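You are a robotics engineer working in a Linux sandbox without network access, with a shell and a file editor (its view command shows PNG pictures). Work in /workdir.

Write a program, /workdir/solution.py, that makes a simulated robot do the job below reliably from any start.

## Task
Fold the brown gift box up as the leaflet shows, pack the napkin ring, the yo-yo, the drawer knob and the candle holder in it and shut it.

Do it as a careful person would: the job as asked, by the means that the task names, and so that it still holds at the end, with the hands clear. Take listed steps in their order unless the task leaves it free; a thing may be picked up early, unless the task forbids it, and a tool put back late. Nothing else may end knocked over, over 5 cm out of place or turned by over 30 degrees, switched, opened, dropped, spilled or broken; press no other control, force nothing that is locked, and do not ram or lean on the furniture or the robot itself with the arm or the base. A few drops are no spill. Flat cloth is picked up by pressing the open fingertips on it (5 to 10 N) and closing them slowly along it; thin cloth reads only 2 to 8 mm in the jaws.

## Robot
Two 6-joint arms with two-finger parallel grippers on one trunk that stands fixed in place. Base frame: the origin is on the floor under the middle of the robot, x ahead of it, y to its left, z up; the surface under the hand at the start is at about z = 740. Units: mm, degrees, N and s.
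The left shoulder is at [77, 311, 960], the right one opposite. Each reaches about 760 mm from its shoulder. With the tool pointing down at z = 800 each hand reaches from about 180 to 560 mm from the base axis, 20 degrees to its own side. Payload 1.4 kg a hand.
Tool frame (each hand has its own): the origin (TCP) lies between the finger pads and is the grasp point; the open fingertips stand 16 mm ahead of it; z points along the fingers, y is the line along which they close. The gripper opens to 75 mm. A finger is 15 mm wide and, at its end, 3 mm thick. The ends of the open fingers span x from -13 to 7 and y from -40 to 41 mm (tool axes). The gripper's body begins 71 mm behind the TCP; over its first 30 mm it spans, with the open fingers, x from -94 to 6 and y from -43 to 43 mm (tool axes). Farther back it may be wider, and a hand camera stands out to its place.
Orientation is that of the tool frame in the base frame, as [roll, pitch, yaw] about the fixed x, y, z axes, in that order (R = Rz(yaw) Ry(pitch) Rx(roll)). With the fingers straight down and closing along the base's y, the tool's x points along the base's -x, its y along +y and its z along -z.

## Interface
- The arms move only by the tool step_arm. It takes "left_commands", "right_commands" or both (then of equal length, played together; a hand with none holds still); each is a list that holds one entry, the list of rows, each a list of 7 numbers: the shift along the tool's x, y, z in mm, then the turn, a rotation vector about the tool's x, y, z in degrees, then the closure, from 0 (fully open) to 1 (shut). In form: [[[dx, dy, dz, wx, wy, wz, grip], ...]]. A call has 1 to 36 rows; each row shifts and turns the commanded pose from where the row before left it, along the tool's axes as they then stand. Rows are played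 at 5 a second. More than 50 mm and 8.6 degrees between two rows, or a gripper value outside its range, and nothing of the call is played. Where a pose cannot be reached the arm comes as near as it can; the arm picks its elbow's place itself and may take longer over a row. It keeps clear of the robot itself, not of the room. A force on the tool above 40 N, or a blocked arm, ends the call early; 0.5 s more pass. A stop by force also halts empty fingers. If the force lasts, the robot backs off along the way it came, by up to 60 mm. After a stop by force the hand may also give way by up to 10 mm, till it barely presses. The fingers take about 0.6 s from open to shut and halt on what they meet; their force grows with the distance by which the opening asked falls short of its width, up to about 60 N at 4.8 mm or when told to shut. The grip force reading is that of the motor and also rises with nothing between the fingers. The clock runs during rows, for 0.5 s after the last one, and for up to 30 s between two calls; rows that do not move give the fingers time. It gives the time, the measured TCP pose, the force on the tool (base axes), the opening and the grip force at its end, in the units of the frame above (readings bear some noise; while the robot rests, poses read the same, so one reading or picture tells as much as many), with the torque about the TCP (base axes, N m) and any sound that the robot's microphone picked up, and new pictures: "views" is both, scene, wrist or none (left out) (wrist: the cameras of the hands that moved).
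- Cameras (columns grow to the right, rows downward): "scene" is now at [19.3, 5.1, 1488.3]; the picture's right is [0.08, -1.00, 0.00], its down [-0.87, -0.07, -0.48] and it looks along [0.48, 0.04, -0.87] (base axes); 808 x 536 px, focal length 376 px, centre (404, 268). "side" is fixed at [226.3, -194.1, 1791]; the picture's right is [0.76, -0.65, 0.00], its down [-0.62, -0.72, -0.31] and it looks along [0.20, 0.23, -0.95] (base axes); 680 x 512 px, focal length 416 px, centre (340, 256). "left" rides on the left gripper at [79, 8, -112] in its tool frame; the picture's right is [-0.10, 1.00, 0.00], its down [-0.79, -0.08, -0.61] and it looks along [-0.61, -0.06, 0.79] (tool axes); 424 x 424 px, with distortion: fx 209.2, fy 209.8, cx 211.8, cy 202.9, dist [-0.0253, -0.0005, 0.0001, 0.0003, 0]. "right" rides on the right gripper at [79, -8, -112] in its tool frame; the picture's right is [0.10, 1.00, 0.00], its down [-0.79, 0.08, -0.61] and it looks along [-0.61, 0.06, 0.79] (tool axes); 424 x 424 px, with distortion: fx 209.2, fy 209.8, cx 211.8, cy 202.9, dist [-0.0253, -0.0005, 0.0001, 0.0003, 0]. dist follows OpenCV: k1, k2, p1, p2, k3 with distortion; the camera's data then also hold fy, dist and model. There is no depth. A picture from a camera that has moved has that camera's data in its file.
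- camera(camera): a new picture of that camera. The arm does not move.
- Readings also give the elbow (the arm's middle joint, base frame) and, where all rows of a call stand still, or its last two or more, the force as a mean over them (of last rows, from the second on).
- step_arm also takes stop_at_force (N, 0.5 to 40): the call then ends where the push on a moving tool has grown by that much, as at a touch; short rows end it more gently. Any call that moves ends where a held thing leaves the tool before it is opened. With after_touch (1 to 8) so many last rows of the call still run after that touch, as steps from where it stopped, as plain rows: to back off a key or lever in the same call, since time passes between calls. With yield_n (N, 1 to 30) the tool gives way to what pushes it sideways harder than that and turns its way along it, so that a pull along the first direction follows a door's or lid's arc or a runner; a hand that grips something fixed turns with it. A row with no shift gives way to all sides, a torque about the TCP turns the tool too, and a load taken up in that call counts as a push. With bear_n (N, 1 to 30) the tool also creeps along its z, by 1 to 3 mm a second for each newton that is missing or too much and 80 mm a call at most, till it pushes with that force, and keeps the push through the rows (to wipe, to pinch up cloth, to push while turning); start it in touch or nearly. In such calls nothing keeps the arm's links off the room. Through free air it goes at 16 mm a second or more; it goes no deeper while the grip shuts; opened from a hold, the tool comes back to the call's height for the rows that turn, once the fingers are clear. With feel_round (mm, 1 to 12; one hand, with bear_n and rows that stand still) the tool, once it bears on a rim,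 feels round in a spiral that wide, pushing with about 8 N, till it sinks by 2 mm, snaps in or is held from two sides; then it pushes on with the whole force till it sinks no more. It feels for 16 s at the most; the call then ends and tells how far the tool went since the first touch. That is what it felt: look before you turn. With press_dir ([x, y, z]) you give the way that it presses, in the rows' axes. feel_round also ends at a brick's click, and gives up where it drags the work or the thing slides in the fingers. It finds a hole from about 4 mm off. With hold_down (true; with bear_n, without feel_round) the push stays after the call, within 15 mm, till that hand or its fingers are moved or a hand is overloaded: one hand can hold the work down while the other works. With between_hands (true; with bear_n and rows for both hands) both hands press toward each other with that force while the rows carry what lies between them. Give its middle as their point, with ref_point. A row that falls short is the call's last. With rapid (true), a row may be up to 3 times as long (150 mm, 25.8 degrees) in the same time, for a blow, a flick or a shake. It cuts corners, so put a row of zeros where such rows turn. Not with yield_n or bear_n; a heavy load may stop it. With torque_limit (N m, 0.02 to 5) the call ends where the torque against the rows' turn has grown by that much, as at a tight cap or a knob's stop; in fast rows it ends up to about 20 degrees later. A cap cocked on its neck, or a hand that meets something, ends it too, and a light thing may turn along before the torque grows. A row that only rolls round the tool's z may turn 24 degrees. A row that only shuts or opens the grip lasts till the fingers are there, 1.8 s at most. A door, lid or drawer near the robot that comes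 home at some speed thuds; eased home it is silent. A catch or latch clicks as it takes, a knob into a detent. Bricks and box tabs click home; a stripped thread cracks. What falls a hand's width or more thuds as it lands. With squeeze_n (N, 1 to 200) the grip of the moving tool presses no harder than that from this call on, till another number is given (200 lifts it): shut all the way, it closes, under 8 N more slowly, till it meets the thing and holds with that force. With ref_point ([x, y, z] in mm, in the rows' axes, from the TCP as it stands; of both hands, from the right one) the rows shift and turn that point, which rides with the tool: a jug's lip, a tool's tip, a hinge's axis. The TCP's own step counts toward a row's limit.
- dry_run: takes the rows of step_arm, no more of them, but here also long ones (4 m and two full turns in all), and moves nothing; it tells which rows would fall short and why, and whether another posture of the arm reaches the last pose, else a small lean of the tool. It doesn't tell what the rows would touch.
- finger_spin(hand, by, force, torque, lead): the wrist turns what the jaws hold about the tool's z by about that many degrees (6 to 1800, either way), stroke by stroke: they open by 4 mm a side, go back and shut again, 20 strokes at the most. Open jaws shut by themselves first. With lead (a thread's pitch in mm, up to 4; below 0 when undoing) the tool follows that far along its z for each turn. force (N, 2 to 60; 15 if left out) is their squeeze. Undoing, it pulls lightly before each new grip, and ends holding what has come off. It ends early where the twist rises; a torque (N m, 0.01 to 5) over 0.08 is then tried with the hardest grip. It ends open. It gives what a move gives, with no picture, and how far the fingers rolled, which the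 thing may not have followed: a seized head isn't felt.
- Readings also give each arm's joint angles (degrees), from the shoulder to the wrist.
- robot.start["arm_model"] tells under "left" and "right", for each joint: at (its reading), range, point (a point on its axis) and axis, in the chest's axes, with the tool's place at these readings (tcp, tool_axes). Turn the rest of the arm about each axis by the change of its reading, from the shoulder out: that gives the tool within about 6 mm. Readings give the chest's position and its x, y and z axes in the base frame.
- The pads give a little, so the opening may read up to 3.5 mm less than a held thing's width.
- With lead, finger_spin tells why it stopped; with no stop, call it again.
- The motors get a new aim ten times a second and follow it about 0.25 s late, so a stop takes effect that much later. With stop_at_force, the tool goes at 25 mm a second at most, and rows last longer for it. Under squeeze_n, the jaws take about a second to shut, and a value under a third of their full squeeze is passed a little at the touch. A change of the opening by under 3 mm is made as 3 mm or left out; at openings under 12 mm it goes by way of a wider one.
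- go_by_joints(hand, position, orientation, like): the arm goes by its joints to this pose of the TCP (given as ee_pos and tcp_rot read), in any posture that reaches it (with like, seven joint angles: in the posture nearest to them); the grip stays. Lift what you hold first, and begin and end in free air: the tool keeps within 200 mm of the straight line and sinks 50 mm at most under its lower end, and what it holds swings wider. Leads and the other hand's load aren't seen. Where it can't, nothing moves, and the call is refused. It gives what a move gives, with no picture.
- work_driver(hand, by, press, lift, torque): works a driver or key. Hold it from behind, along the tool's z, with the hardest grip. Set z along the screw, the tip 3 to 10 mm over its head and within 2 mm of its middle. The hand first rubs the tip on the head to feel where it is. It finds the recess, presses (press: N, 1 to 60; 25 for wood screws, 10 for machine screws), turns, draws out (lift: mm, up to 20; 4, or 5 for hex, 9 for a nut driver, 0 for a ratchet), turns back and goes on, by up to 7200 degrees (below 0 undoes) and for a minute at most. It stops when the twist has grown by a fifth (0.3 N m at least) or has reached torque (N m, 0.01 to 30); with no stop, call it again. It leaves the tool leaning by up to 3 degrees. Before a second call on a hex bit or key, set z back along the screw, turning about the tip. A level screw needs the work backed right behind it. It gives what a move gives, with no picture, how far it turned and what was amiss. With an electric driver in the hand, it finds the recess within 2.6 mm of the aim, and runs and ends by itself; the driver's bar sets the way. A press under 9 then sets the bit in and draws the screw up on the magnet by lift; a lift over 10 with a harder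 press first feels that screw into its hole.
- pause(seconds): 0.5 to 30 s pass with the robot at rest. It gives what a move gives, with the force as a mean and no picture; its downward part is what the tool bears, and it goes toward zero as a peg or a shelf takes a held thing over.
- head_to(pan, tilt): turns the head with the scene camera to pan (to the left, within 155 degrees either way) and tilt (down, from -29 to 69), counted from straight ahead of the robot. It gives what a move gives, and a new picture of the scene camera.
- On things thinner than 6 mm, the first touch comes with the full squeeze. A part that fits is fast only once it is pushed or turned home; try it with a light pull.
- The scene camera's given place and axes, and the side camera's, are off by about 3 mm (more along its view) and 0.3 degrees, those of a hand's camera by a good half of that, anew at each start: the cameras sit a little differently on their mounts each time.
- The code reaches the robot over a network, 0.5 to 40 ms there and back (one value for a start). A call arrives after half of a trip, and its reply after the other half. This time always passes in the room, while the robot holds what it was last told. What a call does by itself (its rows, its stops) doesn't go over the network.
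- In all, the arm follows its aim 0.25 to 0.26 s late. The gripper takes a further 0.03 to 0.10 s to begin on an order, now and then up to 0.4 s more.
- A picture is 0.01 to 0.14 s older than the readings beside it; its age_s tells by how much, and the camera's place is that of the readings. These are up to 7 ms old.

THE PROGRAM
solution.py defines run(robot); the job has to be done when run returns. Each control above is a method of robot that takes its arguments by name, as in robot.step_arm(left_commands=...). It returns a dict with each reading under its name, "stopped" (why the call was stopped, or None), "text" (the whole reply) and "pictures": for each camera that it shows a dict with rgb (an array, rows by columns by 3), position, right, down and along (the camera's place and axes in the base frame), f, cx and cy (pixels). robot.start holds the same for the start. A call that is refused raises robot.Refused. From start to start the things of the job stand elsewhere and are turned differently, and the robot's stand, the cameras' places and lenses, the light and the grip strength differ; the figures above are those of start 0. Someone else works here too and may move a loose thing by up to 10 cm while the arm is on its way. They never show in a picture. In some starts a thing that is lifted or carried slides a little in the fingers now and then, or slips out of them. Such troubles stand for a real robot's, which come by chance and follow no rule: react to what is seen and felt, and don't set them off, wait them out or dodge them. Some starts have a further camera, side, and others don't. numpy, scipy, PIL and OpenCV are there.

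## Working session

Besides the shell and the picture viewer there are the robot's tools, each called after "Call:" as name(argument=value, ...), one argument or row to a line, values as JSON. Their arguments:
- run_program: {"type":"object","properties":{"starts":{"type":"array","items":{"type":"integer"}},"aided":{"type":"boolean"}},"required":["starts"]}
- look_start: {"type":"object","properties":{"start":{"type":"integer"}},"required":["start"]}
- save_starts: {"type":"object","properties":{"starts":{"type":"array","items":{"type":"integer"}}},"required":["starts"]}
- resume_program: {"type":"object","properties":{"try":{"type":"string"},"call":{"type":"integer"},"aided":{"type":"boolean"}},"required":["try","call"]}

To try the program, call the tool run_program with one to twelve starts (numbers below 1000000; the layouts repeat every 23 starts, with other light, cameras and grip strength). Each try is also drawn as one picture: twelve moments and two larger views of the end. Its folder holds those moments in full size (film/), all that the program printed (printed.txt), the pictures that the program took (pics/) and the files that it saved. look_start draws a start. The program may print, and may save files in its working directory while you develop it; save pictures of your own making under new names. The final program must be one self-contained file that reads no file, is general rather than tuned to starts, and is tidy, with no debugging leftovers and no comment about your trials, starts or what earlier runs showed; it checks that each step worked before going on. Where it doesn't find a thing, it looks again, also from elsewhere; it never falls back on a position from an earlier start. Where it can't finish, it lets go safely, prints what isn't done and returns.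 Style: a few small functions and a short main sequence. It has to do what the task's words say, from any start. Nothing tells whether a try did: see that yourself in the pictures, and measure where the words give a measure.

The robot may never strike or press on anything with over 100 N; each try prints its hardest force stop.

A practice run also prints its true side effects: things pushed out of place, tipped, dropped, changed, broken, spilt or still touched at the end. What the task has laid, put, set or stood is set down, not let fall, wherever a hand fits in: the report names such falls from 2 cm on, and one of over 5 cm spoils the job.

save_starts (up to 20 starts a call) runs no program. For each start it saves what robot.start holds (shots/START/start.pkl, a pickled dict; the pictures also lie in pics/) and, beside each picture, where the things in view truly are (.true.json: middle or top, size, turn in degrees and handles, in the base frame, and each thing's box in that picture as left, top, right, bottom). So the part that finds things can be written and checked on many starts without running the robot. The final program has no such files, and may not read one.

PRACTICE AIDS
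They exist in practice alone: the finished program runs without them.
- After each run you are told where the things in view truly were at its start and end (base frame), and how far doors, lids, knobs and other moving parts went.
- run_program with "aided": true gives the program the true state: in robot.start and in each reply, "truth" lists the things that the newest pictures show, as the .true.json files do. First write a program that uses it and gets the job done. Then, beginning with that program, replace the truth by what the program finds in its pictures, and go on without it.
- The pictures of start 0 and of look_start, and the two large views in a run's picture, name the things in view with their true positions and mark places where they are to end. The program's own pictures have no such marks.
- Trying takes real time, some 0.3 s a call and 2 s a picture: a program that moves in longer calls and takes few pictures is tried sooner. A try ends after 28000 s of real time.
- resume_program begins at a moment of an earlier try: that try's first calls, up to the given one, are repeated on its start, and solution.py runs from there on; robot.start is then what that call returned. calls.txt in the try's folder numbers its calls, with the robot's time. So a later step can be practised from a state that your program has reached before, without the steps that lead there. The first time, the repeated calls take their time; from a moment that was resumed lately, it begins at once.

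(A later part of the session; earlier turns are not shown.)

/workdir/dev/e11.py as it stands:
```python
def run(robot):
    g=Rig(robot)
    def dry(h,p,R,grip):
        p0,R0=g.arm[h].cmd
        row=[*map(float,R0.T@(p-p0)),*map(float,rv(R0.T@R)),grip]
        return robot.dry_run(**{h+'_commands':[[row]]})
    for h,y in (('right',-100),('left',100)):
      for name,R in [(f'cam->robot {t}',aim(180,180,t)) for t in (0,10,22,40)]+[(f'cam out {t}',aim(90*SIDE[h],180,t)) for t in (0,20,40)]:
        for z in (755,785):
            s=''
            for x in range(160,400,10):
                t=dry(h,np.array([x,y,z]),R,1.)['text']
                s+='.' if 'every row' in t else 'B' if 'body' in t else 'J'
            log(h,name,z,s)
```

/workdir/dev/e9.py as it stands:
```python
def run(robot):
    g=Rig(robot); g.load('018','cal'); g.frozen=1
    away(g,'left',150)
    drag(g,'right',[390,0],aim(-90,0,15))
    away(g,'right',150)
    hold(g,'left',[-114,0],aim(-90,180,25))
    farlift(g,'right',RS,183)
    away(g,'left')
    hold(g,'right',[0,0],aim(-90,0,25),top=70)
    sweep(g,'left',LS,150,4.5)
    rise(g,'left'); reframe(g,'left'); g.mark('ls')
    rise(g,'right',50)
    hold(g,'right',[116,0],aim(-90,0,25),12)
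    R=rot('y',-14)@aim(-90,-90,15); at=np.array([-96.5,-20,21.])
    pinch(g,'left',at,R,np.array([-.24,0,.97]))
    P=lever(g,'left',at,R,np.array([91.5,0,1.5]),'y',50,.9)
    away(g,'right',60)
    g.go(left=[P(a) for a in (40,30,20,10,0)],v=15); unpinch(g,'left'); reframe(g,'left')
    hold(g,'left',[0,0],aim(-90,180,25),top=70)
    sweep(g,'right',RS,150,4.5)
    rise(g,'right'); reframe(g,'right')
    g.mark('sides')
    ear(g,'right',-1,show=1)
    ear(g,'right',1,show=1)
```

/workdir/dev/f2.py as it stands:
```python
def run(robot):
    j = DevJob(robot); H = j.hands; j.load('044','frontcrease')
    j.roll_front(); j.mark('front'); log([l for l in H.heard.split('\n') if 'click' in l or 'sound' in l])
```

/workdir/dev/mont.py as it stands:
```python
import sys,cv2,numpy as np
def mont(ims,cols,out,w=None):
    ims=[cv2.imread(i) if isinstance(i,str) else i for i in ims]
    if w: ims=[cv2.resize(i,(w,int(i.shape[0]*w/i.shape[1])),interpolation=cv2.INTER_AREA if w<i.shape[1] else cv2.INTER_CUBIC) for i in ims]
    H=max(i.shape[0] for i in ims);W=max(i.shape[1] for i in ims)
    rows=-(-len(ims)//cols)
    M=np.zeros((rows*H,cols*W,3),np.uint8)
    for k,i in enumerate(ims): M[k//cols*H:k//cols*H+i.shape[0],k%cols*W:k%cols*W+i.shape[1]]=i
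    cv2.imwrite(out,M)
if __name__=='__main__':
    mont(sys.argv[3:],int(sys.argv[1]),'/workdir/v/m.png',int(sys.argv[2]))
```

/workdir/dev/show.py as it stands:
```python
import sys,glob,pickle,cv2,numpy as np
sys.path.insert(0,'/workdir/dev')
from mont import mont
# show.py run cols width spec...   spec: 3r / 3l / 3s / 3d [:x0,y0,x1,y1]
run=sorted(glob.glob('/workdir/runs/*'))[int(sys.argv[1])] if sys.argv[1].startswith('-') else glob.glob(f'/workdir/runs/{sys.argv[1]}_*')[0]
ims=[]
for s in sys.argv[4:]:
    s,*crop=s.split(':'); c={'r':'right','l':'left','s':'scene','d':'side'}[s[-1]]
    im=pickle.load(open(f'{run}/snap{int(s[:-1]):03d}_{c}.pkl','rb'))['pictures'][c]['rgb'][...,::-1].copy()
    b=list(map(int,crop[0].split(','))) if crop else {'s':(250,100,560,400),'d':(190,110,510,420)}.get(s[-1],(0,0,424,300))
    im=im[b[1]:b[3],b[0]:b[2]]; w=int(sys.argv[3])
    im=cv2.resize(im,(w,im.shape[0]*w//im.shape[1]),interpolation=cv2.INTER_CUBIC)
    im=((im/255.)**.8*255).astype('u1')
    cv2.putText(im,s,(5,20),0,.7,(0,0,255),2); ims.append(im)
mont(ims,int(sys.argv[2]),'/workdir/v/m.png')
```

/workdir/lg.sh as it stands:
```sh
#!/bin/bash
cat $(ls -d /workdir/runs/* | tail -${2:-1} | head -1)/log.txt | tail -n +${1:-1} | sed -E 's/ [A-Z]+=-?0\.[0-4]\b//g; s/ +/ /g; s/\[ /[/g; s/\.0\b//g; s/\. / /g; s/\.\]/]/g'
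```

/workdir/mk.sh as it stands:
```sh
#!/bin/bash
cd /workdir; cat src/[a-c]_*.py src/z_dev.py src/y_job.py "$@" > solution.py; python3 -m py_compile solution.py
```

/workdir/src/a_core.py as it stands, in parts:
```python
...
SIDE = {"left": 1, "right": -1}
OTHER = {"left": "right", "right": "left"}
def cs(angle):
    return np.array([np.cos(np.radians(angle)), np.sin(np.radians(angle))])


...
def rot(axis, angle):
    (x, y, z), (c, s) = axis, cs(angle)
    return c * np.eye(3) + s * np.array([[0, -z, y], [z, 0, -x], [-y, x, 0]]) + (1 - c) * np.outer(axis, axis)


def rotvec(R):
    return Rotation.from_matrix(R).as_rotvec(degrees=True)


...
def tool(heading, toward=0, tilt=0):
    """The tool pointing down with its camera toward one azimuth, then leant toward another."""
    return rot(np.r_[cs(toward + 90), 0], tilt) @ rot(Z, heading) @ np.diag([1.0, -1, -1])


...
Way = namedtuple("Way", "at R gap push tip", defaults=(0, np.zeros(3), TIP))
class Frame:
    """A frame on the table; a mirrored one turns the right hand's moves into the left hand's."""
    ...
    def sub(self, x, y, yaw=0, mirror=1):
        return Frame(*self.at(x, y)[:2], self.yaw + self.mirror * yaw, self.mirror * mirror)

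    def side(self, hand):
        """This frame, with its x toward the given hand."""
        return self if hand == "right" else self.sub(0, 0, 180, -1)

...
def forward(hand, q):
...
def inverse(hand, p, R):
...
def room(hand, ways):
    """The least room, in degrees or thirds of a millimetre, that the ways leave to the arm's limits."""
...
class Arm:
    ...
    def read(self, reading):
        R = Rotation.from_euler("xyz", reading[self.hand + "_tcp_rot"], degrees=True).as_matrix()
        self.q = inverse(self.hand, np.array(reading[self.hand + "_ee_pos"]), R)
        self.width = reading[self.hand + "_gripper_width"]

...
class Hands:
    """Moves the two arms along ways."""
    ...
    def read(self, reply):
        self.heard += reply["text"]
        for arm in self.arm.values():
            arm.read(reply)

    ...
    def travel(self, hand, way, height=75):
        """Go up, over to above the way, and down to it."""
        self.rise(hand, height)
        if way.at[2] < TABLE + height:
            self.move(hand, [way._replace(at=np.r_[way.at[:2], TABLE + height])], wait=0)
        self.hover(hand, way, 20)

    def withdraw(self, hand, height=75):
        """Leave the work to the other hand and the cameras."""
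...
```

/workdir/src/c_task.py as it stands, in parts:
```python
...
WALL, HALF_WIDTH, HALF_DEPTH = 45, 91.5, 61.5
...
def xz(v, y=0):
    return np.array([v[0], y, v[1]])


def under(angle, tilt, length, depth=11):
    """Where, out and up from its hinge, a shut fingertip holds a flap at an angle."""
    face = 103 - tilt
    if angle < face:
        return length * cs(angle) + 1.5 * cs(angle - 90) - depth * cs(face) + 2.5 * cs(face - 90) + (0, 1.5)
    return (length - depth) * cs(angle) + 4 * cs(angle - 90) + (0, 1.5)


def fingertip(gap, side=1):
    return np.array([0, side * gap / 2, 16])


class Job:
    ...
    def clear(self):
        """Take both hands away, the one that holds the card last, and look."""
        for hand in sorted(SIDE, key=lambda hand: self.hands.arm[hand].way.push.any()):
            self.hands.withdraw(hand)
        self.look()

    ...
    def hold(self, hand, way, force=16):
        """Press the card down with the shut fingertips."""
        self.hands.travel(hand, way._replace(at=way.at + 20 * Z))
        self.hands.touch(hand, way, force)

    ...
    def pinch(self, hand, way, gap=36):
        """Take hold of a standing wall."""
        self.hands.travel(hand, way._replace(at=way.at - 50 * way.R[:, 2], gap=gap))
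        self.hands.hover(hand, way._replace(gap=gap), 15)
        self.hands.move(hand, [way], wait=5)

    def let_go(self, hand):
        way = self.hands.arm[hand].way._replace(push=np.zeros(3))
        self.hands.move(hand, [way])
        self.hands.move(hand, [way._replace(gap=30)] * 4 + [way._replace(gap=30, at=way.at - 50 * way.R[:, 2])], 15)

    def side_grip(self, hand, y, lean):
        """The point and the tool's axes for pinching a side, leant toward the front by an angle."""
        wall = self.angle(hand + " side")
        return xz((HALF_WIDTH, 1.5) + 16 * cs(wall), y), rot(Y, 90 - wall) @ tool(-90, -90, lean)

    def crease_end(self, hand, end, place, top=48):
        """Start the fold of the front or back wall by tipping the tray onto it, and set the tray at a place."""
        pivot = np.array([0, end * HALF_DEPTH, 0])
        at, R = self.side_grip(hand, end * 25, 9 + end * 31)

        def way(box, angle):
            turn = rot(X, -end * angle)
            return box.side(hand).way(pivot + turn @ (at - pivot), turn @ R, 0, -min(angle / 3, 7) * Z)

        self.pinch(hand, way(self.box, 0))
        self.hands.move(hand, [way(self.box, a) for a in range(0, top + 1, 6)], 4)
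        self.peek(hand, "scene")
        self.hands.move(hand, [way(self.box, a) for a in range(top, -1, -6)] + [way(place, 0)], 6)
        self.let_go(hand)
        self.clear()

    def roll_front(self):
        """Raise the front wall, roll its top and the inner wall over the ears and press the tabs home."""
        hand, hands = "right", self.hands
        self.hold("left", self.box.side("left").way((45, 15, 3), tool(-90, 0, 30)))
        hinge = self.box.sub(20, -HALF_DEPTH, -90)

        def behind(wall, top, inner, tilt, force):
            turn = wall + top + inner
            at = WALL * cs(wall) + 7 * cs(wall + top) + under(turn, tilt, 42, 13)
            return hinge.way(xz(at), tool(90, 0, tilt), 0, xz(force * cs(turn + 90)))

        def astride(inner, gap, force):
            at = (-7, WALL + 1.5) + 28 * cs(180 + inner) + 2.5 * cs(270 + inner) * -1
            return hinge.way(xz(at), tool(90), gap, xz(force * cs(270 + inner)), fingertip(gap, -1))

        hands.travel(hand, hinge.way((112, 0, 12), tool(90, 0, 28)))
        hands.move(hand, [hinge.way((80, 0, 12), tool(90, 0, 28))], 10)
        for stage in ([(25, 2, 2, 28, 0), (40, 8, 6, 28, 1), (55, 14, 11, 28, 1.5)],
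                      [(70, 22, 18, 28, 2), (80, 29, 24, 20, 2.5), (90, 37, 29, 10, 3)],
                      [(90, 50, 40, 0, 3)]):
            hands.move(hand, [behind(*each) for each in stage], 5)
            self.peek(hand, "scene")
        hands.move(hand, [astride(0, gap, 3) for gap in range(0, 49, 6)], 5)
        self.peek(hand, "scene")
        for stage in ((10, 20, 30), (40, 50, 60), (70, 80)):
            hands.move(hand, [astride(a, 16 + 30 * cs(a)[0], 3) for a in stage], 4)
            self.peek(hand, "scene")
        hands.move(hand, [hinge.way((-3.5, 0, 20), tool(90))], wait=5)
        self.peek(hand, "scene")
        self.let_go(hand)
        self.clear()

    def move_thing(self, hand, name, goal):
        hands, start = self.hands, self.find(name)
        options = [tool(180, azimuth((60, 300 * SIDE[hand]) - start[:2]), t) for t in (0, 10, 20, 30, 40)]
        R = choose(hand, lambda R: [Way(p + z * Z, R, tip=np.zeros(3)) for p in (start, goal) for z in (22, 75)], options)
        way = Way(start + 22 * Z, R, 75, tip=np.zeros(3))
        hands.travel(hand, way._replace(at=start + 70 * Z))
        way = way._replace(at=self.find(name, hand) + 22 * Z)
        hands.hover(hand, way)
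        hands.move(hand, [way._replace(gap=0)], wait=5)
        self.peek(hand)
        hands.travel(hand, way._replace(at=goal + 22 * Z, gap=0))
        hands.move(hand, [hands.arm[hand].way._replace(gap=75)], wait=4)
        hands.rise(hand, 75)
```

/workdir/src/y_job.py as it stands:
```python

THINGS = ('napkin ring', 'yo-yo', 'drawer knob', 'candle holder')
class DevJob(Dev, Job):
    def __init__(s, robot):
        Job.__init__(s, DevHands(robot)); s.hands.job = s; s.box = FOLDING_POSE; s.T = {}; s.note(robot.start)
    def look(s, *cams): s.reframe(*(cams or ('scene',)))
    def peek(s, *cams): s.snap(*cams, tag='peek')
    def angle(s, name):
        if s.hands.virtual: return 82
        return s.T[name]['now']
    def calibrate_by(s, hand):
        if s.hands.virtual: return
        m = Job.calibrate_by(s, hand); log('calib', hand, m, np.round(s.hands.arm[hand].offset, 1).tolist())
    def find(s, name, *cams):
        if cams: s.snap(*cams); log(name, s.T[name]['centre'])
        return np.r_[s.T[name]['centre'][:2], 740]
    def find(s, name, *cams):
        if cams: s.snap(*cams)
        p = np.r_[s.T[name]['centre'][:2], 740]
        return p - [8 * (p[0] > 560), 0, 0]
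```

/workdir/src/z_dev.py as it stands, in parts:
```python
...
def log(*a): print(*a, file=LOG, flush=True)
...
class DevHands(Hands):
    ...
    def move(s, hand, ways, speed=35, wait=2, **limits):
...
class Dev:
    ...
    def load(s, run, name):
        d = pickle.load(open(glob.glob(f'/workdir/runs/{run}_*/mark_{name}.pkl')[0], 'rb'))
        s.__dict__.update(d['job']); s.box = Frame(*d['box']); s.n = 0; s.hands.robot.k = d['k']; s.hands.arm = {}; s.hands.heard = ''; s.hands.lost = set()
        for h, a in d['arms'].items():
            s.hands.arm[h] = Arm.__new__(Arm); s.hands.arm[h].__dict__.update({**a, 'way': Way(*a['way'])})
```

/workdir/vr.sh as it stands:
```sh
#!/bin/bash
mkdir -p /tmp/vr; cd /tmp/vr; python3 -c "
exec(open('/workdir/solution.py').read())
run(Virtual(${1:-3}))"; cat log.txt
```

View /workdir/start0/pics/000_scene.png

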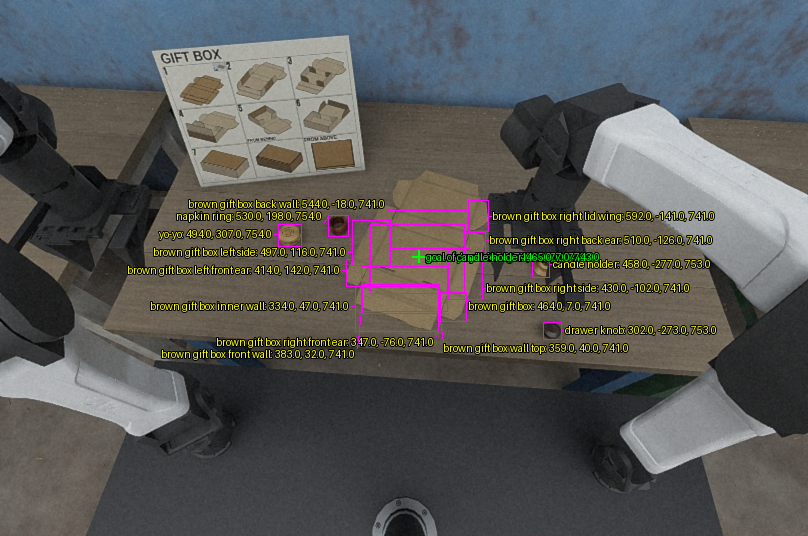

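View /workdir/v/leaf.png

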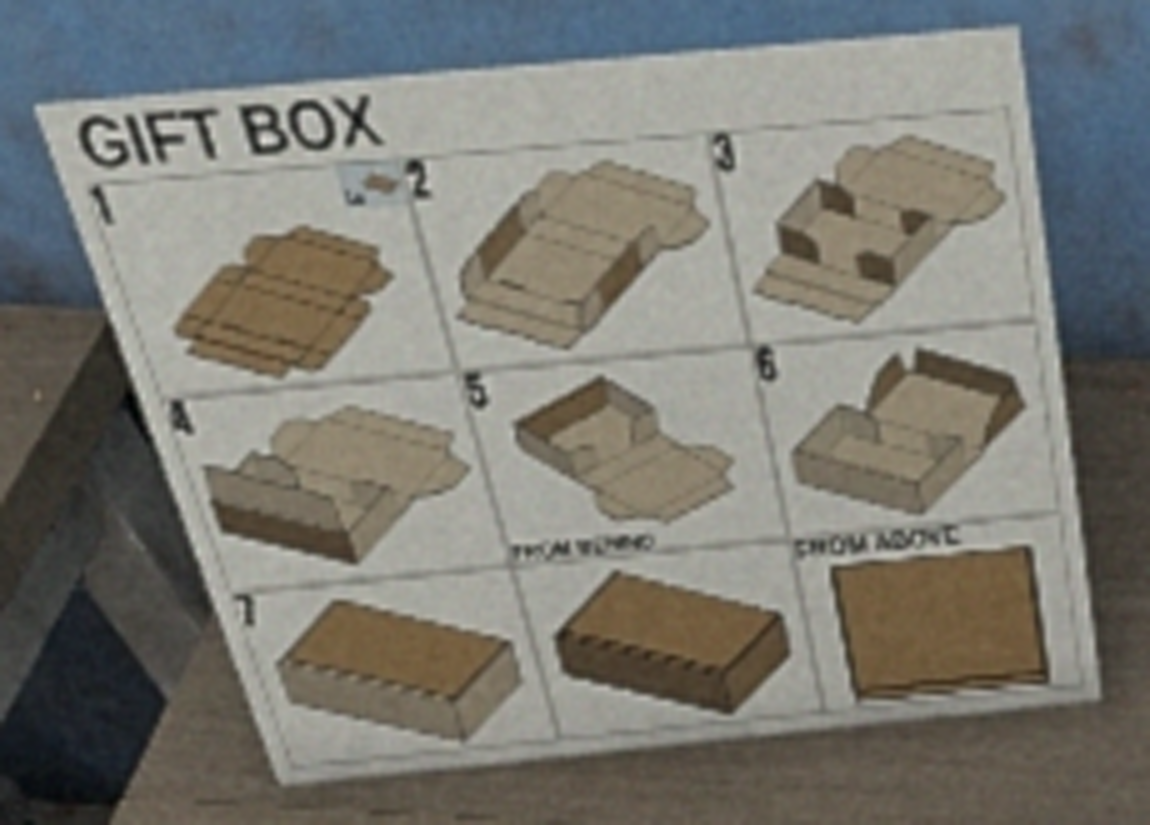

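```bash
cd /workdir; python3 dev/show.py -1 2 600 0r 1r 0s 1s; ls runs/046_start3 runs/046_start3/film | head -50
```

```text
runs/046_start3:
calls.txt
film
film.png
log.txt
pics
printed.txt
snap000_right.pkl
snap000_scene.pkl
snap001_right.pkl
snap001_scene.pkl
solution.py

runs/046_start3/film:
00_416s.png
01_416s.png
02_416s.png
03_416s.png
04_416s.png
05_436s.png
06_436s.png
07_440s.png
08_440s.png
09_440s.png
10_441s.png
11_441s.png
```

View /workdir/v/m.png

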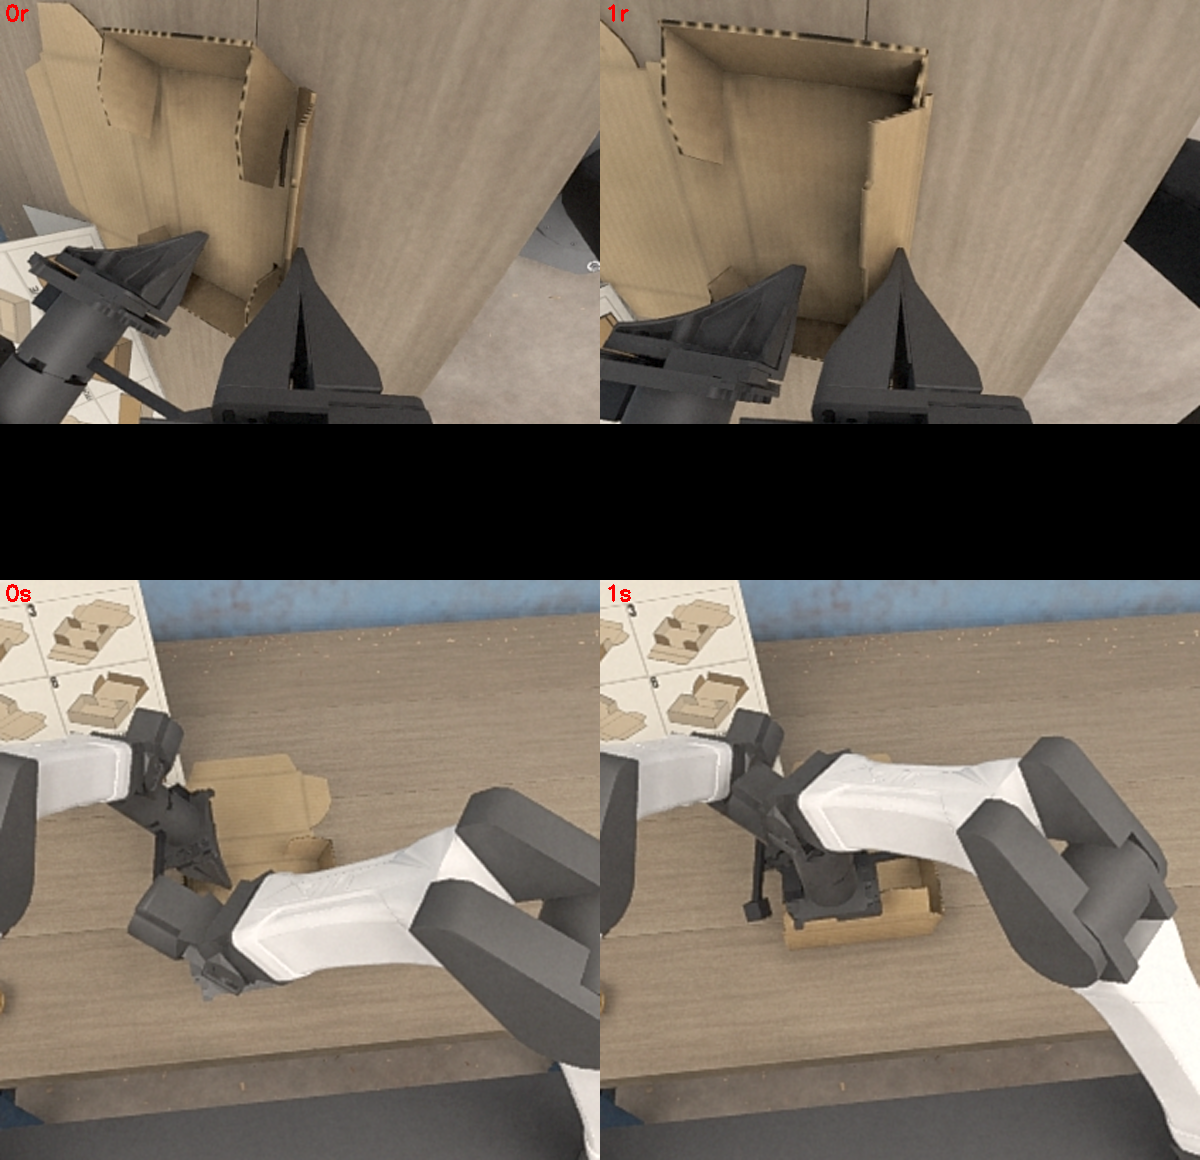

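```bash
cd /workdir; python3 - <<'E'
s=open('src/c_task.py').read()
a=s.index('    def roll_front(self):'); b=s.index('    def move_thing(')
s=s[:a]+'''    def roll_front(self):
        """Raise the front wall, roll its top and the inner wall over the ears and press the tabs home."""
        hand, hands = "right", self.hands
        self.hold("left", self.box.side("left").way((40, 8, 3), tool(-75, -10, 28)))
        hinge = self.box.sub(45, -HALF_DEPTH, -90)

        def way(at, tilt, gap=0, push=(0, 0)):
            return hinge.way(xz(at), rot(X, -8) @ tool(90, 0, tilt), gap, xz(push), fingertip(gap, -1))

        def behind(wall, roll, tilt, force, gap=0):
            at = WALL * cs(wall) + 7 * cs(wall + min(0.6 * roll, 90)) + under(wall + roll, tilt, 44, 13)
            return way(at, tilt, gap, force * cs(wall + roll + 90))

        hands.travel(hand, way((112, 12), 28))
        hands.move(hand, [way((80, 12), 28)], 10)
        hands.move(hand, [behind(a, a / 6, np.interp(a, (60, 90), (28, 10)), a / 30) for a in range(25, 91, 5)], 6)
        self.peek(hand)
        hands.move(hand, [behind(90, a, np.interp(a, (15, 60), (10, 0)), 6.5) for a in range(15, 61, 5)], 5)
        self.peek(hand)
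        hands.move(hand, [behind(90, a, 0, 6.5, min(48, (a - 55) * 1.6)) for a in range(65, 96, 5)], 5)
        self.peek(hand, "scene")
        for stage in (range(100, 131, 5), range(135, 171, 5)):
            hands.move(hand, [behind(90, a, 0, np.interp(a, (120, 160), (6.5, 2)), 14 - 34 * cs(a + 90)[0]) for a in stage], 4)
            self.peek(hand, "scene")
        hands.move(hand, [way((-3.5, 18), 0)], wait=5)
        self.peek(hand, "scene")
        self.let_go(hand)
        self.clear()

'''+s[b:]
open('src/c_task.py','w').write(s)
E
cat > dev/v1.py <<'E'
def run(robot):
    j = DevJob(robot); j.box = Frame(452,3,-89); j.clear(); j.roll_front()
E
./mk.sh dev/v1.py; ./vr.sh; ./mk.sh dev/f2.py
```

```text
(no output)
```

Call:
resume_program(
  try="044_start3",
  call=219,
  aided=true,
)

```text
start 3: the program ran to its end; ended at 467 s after 31 calls; force stops 0; side effects: none; picture: runs/047_start3/film.png
truly, at the start (base frame, mm): brown gift box middle [391.0, -45.0, 741.0], turned -92.0 degrees; napkin ring middle [543.0, 216.0, 754.0], turned -150.0 degrees; brown gift box inside top [393.0, -45.0, 743.0], turned -92.0 degrees; yo-yo middle [321.0, 174.0, 754.0], turned -76.0 degrees; drawer knob middle [587.0, -268.0, 753.0], turned -73.0 degrees; candle holder middle [376.0, -261.0, 753.0], turned 103.0 degrees; brown gift box left front ear middle [308.0, 71.0, 741.0], turned to -0.0 degrees (shut 90.0, open 0.0); brown gift box right front ear middle [301.0, -157.0, 741.0], turned to -0.0 degrees (shut 90.0, open 0.0); brown gift box inner wall middle [256.0, -42.0, 741.0], turned to -0.0 degrees (shut 90.0, open 0.0); brown gift box left side middle [394.0, 69.0, 741.0], turned to 0.0 degrees (shut 90.0, open 0.0); brown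 gift box wall top middle [281.0, -42.0, 741.0], turned to -0.0 degrees (shut 90.0, open 0.0); brown gift box right side middle [388.0, -159.0, 741.0], turned to 0.0 degrees (shut 90.0, open 0.0); brown gift box front wall middle [307.0, -43.0, 741.0], turned to -0.0 degrees (shut 90.0, open 0.0); brown gift box right back ear middle [472.0, -161.0, 741.0], turned to 0.0 degrees (shut 90.0, open 0.0); brown gift box left back ear middle [478.0, 66.0, 741.0], turned to 0.0 degrees (shut 90.0, open 0.0); brown gift box back wall middle [476.0, -48.0, 741.0], turned to -0.0 degrees (shut 90.0, open 0.0)
truly, at the end (base frame, mm): brown gift box middle [452.0, 2.0, 741.0], turned -89.0 degrees; napkin ring middle [450.0, 347.0, 754.0], turned -145.0 degrees; brown gift box inside top [454.0, 2.0, 743.0], turned -89.0 degrees; yo-yo middle [337.0, 344.0, 754.0], turned -77.0 degrees; drawer knob middle [461.0, -379.0, 753.0], turned -77.0 degrees; candle holder middle [322.0, -382.0, 753.0], turned 104.0 degrees; brown gift box right front ear middle [394.0, -79.0, 776.0], turned to 86.9 degrees (shut 90.0, open 0.0); brown gift box left front ear middle [392.0, 76.0, 774.0], turned to 89.3 degrees (shut 90.0, open 0.0); brown gift box left side middle [450.0, 104.0, 762.0], turned to 64.7 degrees (shut 90.0, open 0.0); brown gift box right side middle [454.0, -102.0, 760.0], turned to 56.0 degrees (shut 90.0, open 0.0); brown gift box right back ear middle [512.0, -79.0, 774.0], turned to 91.0 degrees (shut 90.0, open 0.0); brown gift box left back ear middle [514.0, 82.0, 772.0], turned to 78.2 degrees (shut 90.0, open 0.0); brown gift box inner wall middle [363.0, 1.0, 810.0], turned to 1.3 degrees (shut 90.0, open 0.0); brown gift box wall top middle [371.0, 1.0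, 786.0], turned to 5.4 degrees (shut 90.0, open 0.0); brown gift box front wall middle [381.0, 1.0, 762.0], turned to 65.2 degrees (shut 90.0, open 0.0); box leaflet middle [723.0, 316.0, 873.0], turned -81.0 degrees
truly, parts that move: brown gift box left front ear turns from 90 (shut) to 0 (open) degrees: -0 at the start, -0 to 156.2 on the way, 89.3 at the end; brown gift box right front ear turns from 90 (shut) to 0 (open) degrees: -0 at the start, -0 to 149 on the way, 86.9 at the end; brown gift box inner wall turns from 90 (shut) to 0 (open) degrees: -0 at the start, -0 to 10 on the way, 1.3 at the end; brown gift box left side turns from 90 (shut) to 0 (open) degrees: 0 at the start, 0 to 81.1 on the way, 64.7 at the end; brown gift box wall top turns from 90 (shut) to 0 (open) degrees: -0 at the start, -0 to 17.3 on the way, 5.4 at the end; brown gift box right side turns from 90 (shut) to 0 (open) degrees: 0 at the start, 0 to 68.3 on the way, 56 at the end; brown gift box front wall turns from 90 (shut) to 0 (open) degrees: -0 at the start, -0 to 113.2 on the way, 65.2 at the end; brown gift box right back ear turns from 90 (shut) to 0 (open) degrees: 0 at the start, 0 to 91.1 on the way, 91 at the end
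```

```bash
cd /workdir; ./lg.sh
```

```text
 height l -0.8
432 r roll_front<run [45 -152 6] e [0 -11 -6] F [3 -6 3] w0 
439 r roll_front<run [47 -55 83] e [2 1 -1] F [3 -5 0] w0 
 #0 peek [452, 3, 741] -89 0 FW=91 IW=6 LBE=85 LFE=92 LS=81 RBE=91 RFE=92 RS=68 WT=6
442 r roll_front<run [48 -35 67] e [3 -3 -4] F [3 -6 3] w0 
 #1 peek [452, 3, 741] -89 0 FW=104 IW=10 LBE=85 LFE=146 LS=69 RBE=91 RFE=139 RS=66 WT=12
444 r roll_front<run [49 -34 59] e [4 -10 7] F [-0 -2 14] w48.3 
 #2 peek [452, 3, 741] -89 0 FW=108 IW=10 LBE=82 LFE=148 LS=64 RBE=91 RFE=145 RS=62 WT=17
447 r roll_front<run [48 -42 46] e [3 -14 15] F [0 -1 15] w38.8 
 #3 peek [452, 3, 741] -89 0 FW=112 LBE=80 LFE=153 LS=60 RBE=91 RFE=149 RS=58 WT=8
450 r roll_front<run [49 -43 44] e [4 2 27] F [-0 0 16] w19.6 
 #4 peek [452, 3, 741] -89 0 FW=113 LBE=79 LFE=156 LS=60 RBE=91 RFE=149 RS=55 WT=7
452 r roll_front<run [50 -45 44] e [5 13 26] F [-2 2 10] w0 
 #5 peek [452, 3, 741] -89 0 FW=112 LBE=79 LFE=152 LS=60 RBE=91 RFE=144 RS=55 WT=7
453 r let_go<roll_front [50 -45 44] e [5 13 26] F [-0 2 10] w0 
455 r let_go<roll_front [52 -69 62] e [-0 -11 -6] F [-0 -2 -3] w29.7 
 #6 [452, 2, 741] -89 0 FW=65 LBE=78 LFE=89 LS=65 RBE=91 RFE=87 RS=56 WT=5
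MARK front call 250
[]
```

```bash
cd /workdir; python3 - <<'E'
s=open('src/c_task.py').read()
s=s.replace('''        hand, hands = "right", self.hands
        self.hold("left", self.box.side("left").way((40, 8, 3), tool(-75, -10, 28)))
        hinge = self.box.sub(45, -HALF_DEPTH, -90)
''','''        holder = min(SIDE, key=lambda hand: self.angle(hand + " side"))
        hand, hands = OTHER[holder], self.hands
        self.hold_side(holder)
        hinge = self.box.side(hand).sub(55, -HALF_DEPTH, -90)
''')
s=s.replace('''    def side_grip(self, hand, y, lean):
        """The point and the tool's axes for pinching a side, leant toward the front by an angle."""
        wall = self.angle(hand + " side")
        return xz((HALF_WIDTH, 1.5) + 16 * cs(wall), y), rot(Y, 90 - wall) @ tool(-90, -90, lean)
''','''    def side_grip(self, wall, y, lean):
        """The point and the tool's axes for pinching a side that stands at an angle, leant toward the front."""
        return xz((HALF_WIDTH, 1.5) + 16 * cs(wall), y), rot(Y, 90 - wall) @ tool(-90, -90, lean)

    def hold_side(self, hand):
        """Pinch a side, set it upright and press the tray down by it."""
        frame = self.box.side(hand)
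        self.pinch(hand, frame.way(*self.side_grip(self.angle(hand + " side"), 15, 9)))
        self.hands.move(hand, [frame.way(*self.side_grip(91, 15, 9), 0, -14 * Z)], 5)
''')
s=s.replace('at, R = self.side_grip(hand, end * 25, 9 + end * 31)','at, R = self.side_grip(self.angle(hand + " side"), end * 25, 9 + end * 31)')
s=s.replace('''        self.let_go(hand)
        self.clear()

    def move_thing''','''        self.let_go(hand)
        hands.withdraw(hand)
        self.let_go(holder)
        self.clear()

    def move_thing''')
s=s.replace('''        hands.travel(hand, way((112, 12), 28))
        hands.move(hand, [way((80, 12), 28)], 10)''','''        self.peek(holder)
        hands.travel(hand, way((112, 12), 28))
        hands.move(hand, [way((80, 12), 28)], 10)''')
open('src/c_task.py','w').write(s)
E
./mk.sh dev/v1.py; ./vr.sh; ./mk.sh dev/f2.py
```

```text
(no output)
```

Call:
resume_program(
  try="044_start3",
  call=219,
  aided=true,
)

```text
start 3: the program crashed; ended at 442 s after 14 calls; force stops 0; side effects: gift box inner is still touched; gift box right side is still touched; picture: runs/048_start3/film.png
truly, at the start (base frame, mm): brown gift box middle [391.0, -45.0, 741.0], turned -92.0 degrees; napkin ring middle [543.0, 216.0, 754.0], turned -150.0 degrees; brown gift box inside top [393.0, -45.0, 743.0], turned -92.0 degrees; yo-yo middle [321.0, 174.0, 754.0], turned -76.0 degrees; drawer knob middle [587.0, -268.0, 753.0], turned -73.0 degrees; candle holder middle [376.0, -261.0, 753.0], turned 103.0 degrees; brown gift box left front ear middle [308.0, 71.0, 741.0], turned to -0.0 degrees (shut 90.0, open 0.0); brown gift box right front ear middle [301.0, -157.0, 741.0], turned to -0.0 degrees (shut 90.0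, open 0.0); brown gift box inner wall middle [256.0, -42.0, 741.0], turned to -0.0 degrees (shut 90.0, open 0.0); brown gift box left side middle [394.0, 69.0, 741.0], turned to 0.0 degrees (shut 90.0, open 0.0); brown gift box wall top middle [281.0, -42.0, 741.0], turned to -0.0 degrees (shut 90.0, open 0.0); brown gift box right side middle [388.0, -159.0, 741.0], turned to 0.0 degrees (shut 90.0, open 0.0); brown gift box front wall middle [307.0, -43.0, 741.0], turned to -0.0 degrees (shut 90.0, open 0.0); brown gift box right back ear middle [472.0, -161.0, 741.0], turned to 0.0 degrees (shut 90.0, open 0.0); brown gift box left back ear middle [478.0, 66.0, 741.0], turned to 0.0 degrees (shut 90.0, open 0.0); brown gift box back wall middle [476.0, -48.0, 741.0], turned to -0.0 degrees (shut 90.0, open 0.0)
truly, at the end (base frame, mm): brown gift box middle [452.0, 9.0, 741.0], turned -91.0 degrees; napkin ring middle [450.0, 347.0, 754.0], turned -145.0 degrees; brown gift box inside top [454.0, 9.0, 743.0], turned -91.0 degrees; yo-yo middle [337.0, 344.0, 754.0], turned -77.0 degrees; drawer knob middle [461.0, -379.0, 753.0], turned -77.0 degrees; candle holder middle [322.0, -382.0, 753.0], turned 104.0 degrees; brown gift box right side middle [451.0, -83.0, 764.0], turned to 90.8 degrees (shut 90.0, open 0.0); brown gift box right back ear middle [509.0, -58.0, 764.0], turned to 91.0 degrees (shut 90.0, open 0.0); brown gift box inner wall middle [401.0, 9.0, 814.0], turned to 9.2 degrees (shut 90.0, open 0.0); brown gift box wall top middle [392.0, 9.0, 790.0], turned to 11.3 degrees (shut 90.0, open 0.0); brown gift box left front ear middle [396.0, 76.0, 768.0], turned to 91.4 degrees (shut 90.0, open 0.0); brown gift box right front ear middle [394.0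, -53.0, 764.0], turned to 91.1 degrees (shut 90.0, open 0.0); brown gift box front wall middle [391.0, 9.0, 764.0], turned to 90.7 degrees (shut 90.0, open 0.0); brown gift box left side middle [454.0, 104.0, 764.0], turned to 80.8 degrees (shut 90.0, open 0.0); brown gift box back wall middle [537.0, 7.0, 741.0], turned to 0.1 degrees (shut 90.0, open 0.0); brown gift box left back ear middle [514.0, 78.0, 768.0], turned to 84.8 degrees (shut 90.0, open 0.0)
truly, parts that move: brown gift box left front ear turns from 90 (shut) to 0 (open) degrees: -0 at the start, -0 to 91.4 on the way, 91.4 at the end; brown gift box right front ear turns from 90 (shut) to 0 (open) degrees: -0 at the start, -0 to 91.1 on the way, 91.1 at the end; brown gift box inner wall turns from 90 (shut) to 0 (open) degrees: -0 at the start, -0 to 9.2 on the way, 9.2 at the end; brown gift box left side turns from 90 (shut) to 0 (open) degrees: 0 at the start, 0 to 81.1 on the way, 80.8 at the end; brown gift box wall top turns from 90 (shut) to 0 (open) degrees: -0 at the start, -0 to 11.3 on the way, 11.3 at the end; brown gift box right side turns from 90 (shut) to 0 (open) degrees: 0 at the start, 0 to 90.8 on the way, 90.8 at the end; brown gift box front wall turns from 90 (shut) to 0 (open) degrees: -0 at the start, -0 to 90.7 on the way, 90.7 at the end; brown gift box right back ear turns from 90 (shut) to 0 (open) degrees: 0 at the start, 0 to 91.1 on the way, 91 at the end
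Traceback (most recent call last):
  File "solution.py", line 734, in run
    j.roll_front(); j.mark('front'); log([l for l in H.heard.split('\n') if 'click' in l or 'sound' in l])
    ~~~~~~~~~~~~^^
  File "solution.py", line 598, in roll_front
    hands.move(hand, [behind(90, a, np.interp(a, (15, 60), (10, 0)), 6.5) for a in range(15, 61, 5)], 5)
    ~~~~~~~~~~^^^^^^^^^^^^^^^^^^^^^^^^^^^^^^^^^^^^^^^^^^^^^^^^^^^^^^^^^^^^^^^^^^^^^^^^^^^^^^^^^^^^^^^^^^
  File "solution.py", line 675, in move
    if not ok: raise err
               ^^^^^^^^^
  File "solution.py", line 669, in move
    try: super().move(hand, ways, speed, wait, **limits)
         ~~~~~~~~~~~~^^^^^^^^^^^^^^^^^^^^^^^^^^^^^^^^^^^
  File "solution.py", line 247, in move
    raise Failed(f"the {hand} arm was stopped")
<run_path>.Failed: the left arm was stopped
```

```bash
cd /workdir; ./lg.sh
```

```text
424 r pinch<hold_side [98 18 15] e [1 3 -1] F [2 -3 0] w2.1 
426 r hold_side<roll_front [89 21 17] e [-3 6 -1] F [1 3 15] w2.1 
 #0 peek [452, 9, 742] -90 0 FW=20 LBE=85 RBE=91 RFE=86 RS=90
434 l roll_front<run [-56 -151 5] e [-1 -10 -7] F [-3 -4 2] w0 
441 l roll_front<run [-53 -56 83] e [2 0 -1] F [-2 -4 -0] w0 
 #1 peek [452, 9, 741] -91 0 FW=90 IW=5 LBE=85 LFE=90 LS=81 RBE=91 RFE=90 RS=91 WT=6
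 TEXT ['left hand out of reach, approached as far as the arm can: row 4 (row 4: the arm would meet the other arm; short by 4 mm and 1 degrees)']
442 l roll_front<run [-54 -46 83] e [1 -14 12] F [-2 -7 1] w0 STOP
```

```bash
cd /workdir; grep -l dry_run dev/*.py; grep -h -B3 -A6 dry_run dev/e9.py dev/e10.py dev/e11.py 2>/dev/null | head -60; grep -rh "would" runs/*/log.txt | sed -E 's/[0-9]+/N/g' | sort | uniq -c | sort -rn | head -8 | cut -c1-260
```

```text
dev/e11.py
    def dry(h,p,R,grip):
        p0,R0=g.arm[h].cmd
        row=[*map(float,R0.T@(p-p0)),*map(float,rv(R0.T@R)),grip]
        return robot.dry_run(**{h+'_commands':[[row]]})
    for h,y in (('right',-100),('left',100)):
      for name,R in [(f'cam->robot {t}',aim(180,180,t)) for t in (0,10,22,40)]+[(f'cam out {t}',aim(90*SIDE[h],180,t)) for t in (0,20,40)]:
        for z in (755,785):
            s=''
            for x in range(160,400,10):
                t=dry(h,np.array([x,y,z]),R,1.)['text']
     12    TEXT ["left hand out of reach, approached as far as the arm can: row N (row N: the arm would meet the robot's body; short by N.N mm and N.N degrees)"]
      5 cam->robot -N N N row N (row N: the arm would meet the robot's 
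      5 cam->+y -N N N row N (row N: the arm would meet the robot's 
      5    TEXT ['left hand out of reach, approached as far as the arm can: row N (row N: the arm would meet the other arm; short by N.N mm and N.N degrees)']
      4 cam-y lean to N -N N N row N (row N: the arm would meet the robot's 
      4 cam-y lean awayN -N N N row N (row N: the arm would meet the robot's 
      3 cam->-y -N N N row N (row N: the arm would meet the robot's 
      3    TEXT ['right hand out of reach, approached as far as the arm can: row N (row N: the arm would meet the other arm; short by N.N mm and N.N degrees)']
```

```bash
cd /workdir; cat > dev/g1.py <<'E'
def run(robot):
    H = Hands(robot); rng = np.random.default_rng(1); out = []
    cur = {h: forward(h, H.arm[h].q) for h in SIDE}
    def row(p0, R0, p, R, g): return [*map(float, R0.T @ (p - p0)), *map(float, rotvec(R0.T @ R)), g]
    def ok(h, p, R):
        q = inverse(h, p, R); return room(h, [Way(p, R, tip=np.zeros(3))]) > 3
    while len(out) < 700:
        P = {}
        c = np.array([rng.uniform(330, 480), rng.uniform(-60, 60), rng.uniform(770, 800)])
        for h, s in SIDE.items():
            P[h] = [c.copy(), tool(s * rng.uniform(20, 230), s * rng.uniform(60, 200), rng.uniform(0, 42))]
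        P['left'][0] += [rng.uniform(-130, 130), 0, rng.uniform(-30, 70)]
        g = float(rng.choice([1, 1, .3]))
        pl = [P['left'][0] + [0, d, 0] for d in range(290, -11, -10)]
        if not (ok('right', *P['right']) and all(ok('left', p, P['left'][1]) for p in pl[::5])): continue
        L = [row(*cur['left'], pl[0], P['left'][1], g)] + [row(a, P['left'][1], b, P['left'][1], g) for a, b in zip(pl, pl[1:])]
        Rr = [row(*cur['right'], *P['right'], g)] + [[0] * 6 + [g]] * (len(L) - 1)
        try: t = robot.dry_run(left_commands=[L], right_commands=[Rr])['text']
        except robot.Refused as e: t = 'REF ' + str(e)
        out.append((P, g, t))
        if len(out) < 4: log(t[:900]); log('---')
    pickle.dump(out, open('guard.pkl', 'wb'))
E
./mk.sh dev/g1.py
```

```text
(no output)
```

Call:
run_program(
  starts=[3],
)

```text
start 3: the program ran to its end; ended at 12 s after 700 calls; force stops 0; side effects: none; picture: runs/049_start3/film.png
truly, at the start (base frame, mm): brown gift box middle [391.0, -45.0, 741.0], turned -92.0 degrees; napkin ring middle [543.0, 216.0, 754.0], turned -150.0 degrees; brown gift box inside top [393.0, -45.0, 743.0], turned -92.0 degrees; yo-yo middle [321.0, 174.0, 754.0], turned -76.0 degrees; drawer knob middle [587.0, -268.0, 753.0], turned -73.0 degrees; candle holder middle [376.0, -261.0, 753.0], turned 103.0 degrees; brown gift box left front ear middle [308.0, 71.0, 741.0], turned to -0.0 degrees (shut 90.0, open 0.0); brown gift box right front ear middle [301.0, -157.0, 741.0], turned to -0.0 degrees (shut 90.0, open 0.0); brown gift box inner wall middle [256.0, -42.0, 741.0], turned to -0.0 degrees (shut 90.0, open 0.0); brown gift box left side middle [394.0, 69.0, 741.0], turned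 to 0.0 degrees (shut 90.0, open 0.0); brown gift box wall top middle [281.0, -42.0, 741.0], turned to -0.0 degrees (shut 90.0, open 0.0); brown gift box right side middle [388.0, -159.0, 741.0], turned to 0.0 degrees (shut 90.0, open 0.0); brown gift box front wall middle [307.0, -43.0, 741.0], turned to -0.0 degrees (shut 90.0, open 0.0); brown gift box right back ear middle [472.0, -161.0, 741.0], turned to 0.0 degrees (shut 90.0, open 0.0); brown gift box left back ear middle [478.0, 66.0, 741.0], turned to 0.0 degrees (shut 90.0, open 0.0); brown gift box back wall middle [476.0, -48.0, 741.0], turned to -0.0 degrees (shut 90.0, open 0.0)
truly, at the end (base frame, mm): brown gift box middle [391.0, -45.0, 741.0], turned -92.0 degrees; napkin ring middle [543.0, 216.0, 754.0], turned -150.0 degrees; brown gift box inside top [393.0, -45.0, 743.0], turned -92.0 degrees; yo-yo middle [321.0, 174.0, 754.0], turned -76.0 degrees; drawer knob middle [587.0, -268.0, 753.0], turned -73.0 degrees; candle holder middle [376.0, -261.0, 753.0], turned 103.0 degrees; brown gift box left front ear middle [308.0, 71.0, 741.0], turned to -0.0 degrees (shut 90.0, open 0.0); brown gift box right front ear middle [301.0, -157.0, 741.0], turned to -0.0 degrees (shut 90.0, open 0.0); brown gift box inner wall middle [256.0, -42.0, 741.0], turned to -0.0 degrees (shut 90.0, open 0.0); brown gift box left side middle [394.0, 69.0, 741.0], turned to 0.0 degrees (shut 90.0, open 0.0); brown gift box wall top middle [281.0, -42.0, 741.0], turned to -0.0 degrees (shut 90.0, open 0.0); brown gift box right side middle [388.0, -159.0, 741.0], turned to 0.0 degrees (shut 90.0, open 0.0); brown gift box front wall middle [307.0, -43.0, 741.0], turned to -0.0 degrees (shut 90.0, open 0.0); brown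 gift box right back ear middle [472.0, -161.0, 741.0], turned to 0.0 degrees (shut 90.0, open 0.0); brown gift box left back ear middle [478.0, 66.0, 741.0], turned to 0.0 degrees (shut 90.0, open 0.0); brown gift box back wall middle [476.0, -48.0, 741.0], turned to -0.0 degrees (shut 90.0, open 0.0)
truly, parts that move: brown gift box left front ear turns from 90 (shut) to 0 (open) degrees: -0 at the start, -0 to -0 on the way, -0 at the end; brown gift box right front ear turns from 90 (shut) to 0 (open) degrees: -0 at the start, -0 to -0 on the way, -0 at the end; brown gift box inner wall turns from 90 (shut) to 0 (open) degrees: -0 at the start, -0 to -0 on the way, -0 at the end; brown gift box left side turns from 90 (shut) to 0 (open) degrees: 0 at the start, 0 to 0 on the way, 0 at the end; brown gift box wall top turns from 90 (shut) to 0 (open) degrees: -0 at the start, -0 to -0 on the way, -0 at the end; brown gift box right side turns from 90 (shut) to 0 (open) degrees: 0 at the start, 0 to 0 on the way, 0 at the end; brown gift box front wall turns from 90 (shut) to 0 (open) degrees: -0 at the start, -0 to -0 on the way, -0 at the end; brown gift box right back ear turns from 90 (shut) to 0 (open) degrees: 0 at the start, 0 to 0 on the way, 0 at the end
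```

```bash
cd /workdir; ./lg.sh | cut -c1-700
```

```text
every row is in reach
---
left hand would fall short: row 23, 24, 25, 26, 27, 28, 29, 30, 31 (row 23: the arm would meet the other arm; short by 10 mm and 0 degrees; another posture of the arm reaches the last pose)
---
left hand would fall short: row 22, 23, 24, 25, 26, 27, 28, 29, 30, 31 (row 22: the arm would meet the other arm; short by 11 mm and 0 degrees; another posture of the arm reaches the last pose)
---
```

```bash
cd /workdir; cat > dev/gfit.py <<'E'
import pickle,re,sys,numpy as np
exec(open('/workdir/src/a_core.py').read())
D=pickle.load(open('/workdir/runs/049_start3/guard.pkl','rb'))
def frames(hand,q):
    s=SIDE[hand]; R=rot(Z,-s*q[0]); p=np.array([60,300*s,960])+R@(20,0,0); F=[]
    for bend,link in ((q[1],(0,0,264)),(q[2]-90,(245,0,60)),(q[3],(74,0,0))):
        R=R@rot(Y,bend); p=p+R@link; F.append((p,R))
    return F[1:]+[forward(hand,q)]   # forearm (at J4), wrist link (at J5), tool
S=[];lab=[]
for P,g,t in D:
    if 'right hand' in t or 'REF' in t: continue
    m=re.search(r'\(row (\d+): ([^;]*); short by ([\d.]+)',t)
    if m and 'other arm' not in m[2]: continue
    k=int(m[1]) if m else 32
    if k<=2: continue
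    fr=frames('right',inverse('right',*P['right']))
    for kk,l in ((k-1,0),(k,1),(k-3,0)):
        if kk>31 or kk<1: continue
        p=P['left'][0]+[0,290-10*(kk-1),0]; S.append((frames('left',inverse('left',p,P['left'][1])),fr,g)); lab.append(l)
lab=np.array(lab); print(len(lab),lab.sum())
Pp=np.array([[[f[0] for f in s[h]] for h in (0,1)] for s in S]); Rr=np.array([[[f[1] for f in s[h]] for h in (0,1)] for s in S]); G=np.array([s[2] for s in S])
# balls: frame, centre, r, sym, finger
B=[(2,(0,0,8),12,1,1),(2,(-10,0,-20),22,1,1),(2,(-25,0,-48),30,1,1),(2,(-15,22,-78),28,1,0),(2,(-72,22,-78),28,1,0),(2,(-44,22,-78),28,1,0),(2,(-44,0,-115),38,0,0),(2,(-44,0,-160),38,0,0),(2,(84,0,-118),28,0,0),(2,(35,0,-105),18,0,0),
   (1,(0,0,40),42,0,0),(1,(-37,0,40),42,0,0),(1,(-74,15,0),42,1,0),(0,(-60,0,0),40,0,0)]
x0=np.array([[*b[1],b[2]] for b in B],float)
def dist(x):
    x=x.reshape(-1,4); C=[[],[]]; r=[]
    for b,v in zip(B,x):
        for sg in ((1,-1) if b[3] else (1,)):
            r.append(v[3])
            for h in (0,1):
                c=np.tile(v[:3]*(1,sg*(1 if h else -1),1),(len(G),1)); c[:,1]+=b[4]*sg*(1 if h else -1)*(1-G)*37.5
                C[h].append(Pp[:,h,b[0]]+np.einsum('nij,nj->ni',Rr[:,h,b[0]],c))
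    A,Bb=np.stack(C[0],1),np.stack(C[1],1); r=np.array(r)
    return (np.linalg.norm(A[:,:,None]-Bb[:,None],axis=3)-r[:,None]-r).min((1,2))
def res(x):
    d=dist(x); return np.r_[np.where(lab,np.maximum(d+2,0),np.maximum(2-d,0)),(x-x0.ravel())*.15]
d=dist(x0); print('init',np.percentile(d[lab==1],[5,50,95]))
f=least_squares(res,x0.ravel(),loss='soft_l1',f_scale=4,max_nfev=40)
d=dist(f.x); print(np.percentile(d[lab==1],[1,5,50,95,99]),np.percentile(d[lab==0],[1,5]))
out=[(b[0],tuple(int(round(u)) for u in v[:3]),int(round(v[3])),b[3],b[4]) for b,v in zip(B,f.x.reshape(-1,4))]; print(out)
E
python3 dev/gfit.py
```

```text
1945 559
init [-41.45274829 -10.3986222   13.48804683]
[-14.15184083 -11.45558821  -3.60947094   5.39908641  14.24713414] [-4.36272876 -1.29098011]
[(2, (10, 9, 9), 2, 1, 1), (2, (-11, 11, -13), 3, 1, 1), (2, (-46, 29, -41), 4, 1, 1), (2, (22, 50, -54), 4, 1, 0), (2, (-93, 57, -60), 6, 1, 0), (2, (-40, 63, -68), 3, 1, 0), (2, (-41, 41, -120), -32, 0, 0), (2, (-43, -1, -152), 33, 0, 0), (2, (85, -4, -123), 7, 0, 0), (2, (44, -4, -122), 4, 0, 0), (1, (7, -3, 67), 34, 0, 0), (1, (-26, -6, 66), 34, 0, 0), (1, (-60, 3, 9), 45, 1, 0), (0, (-121, 17, 14), 51, 0, 0)]
```

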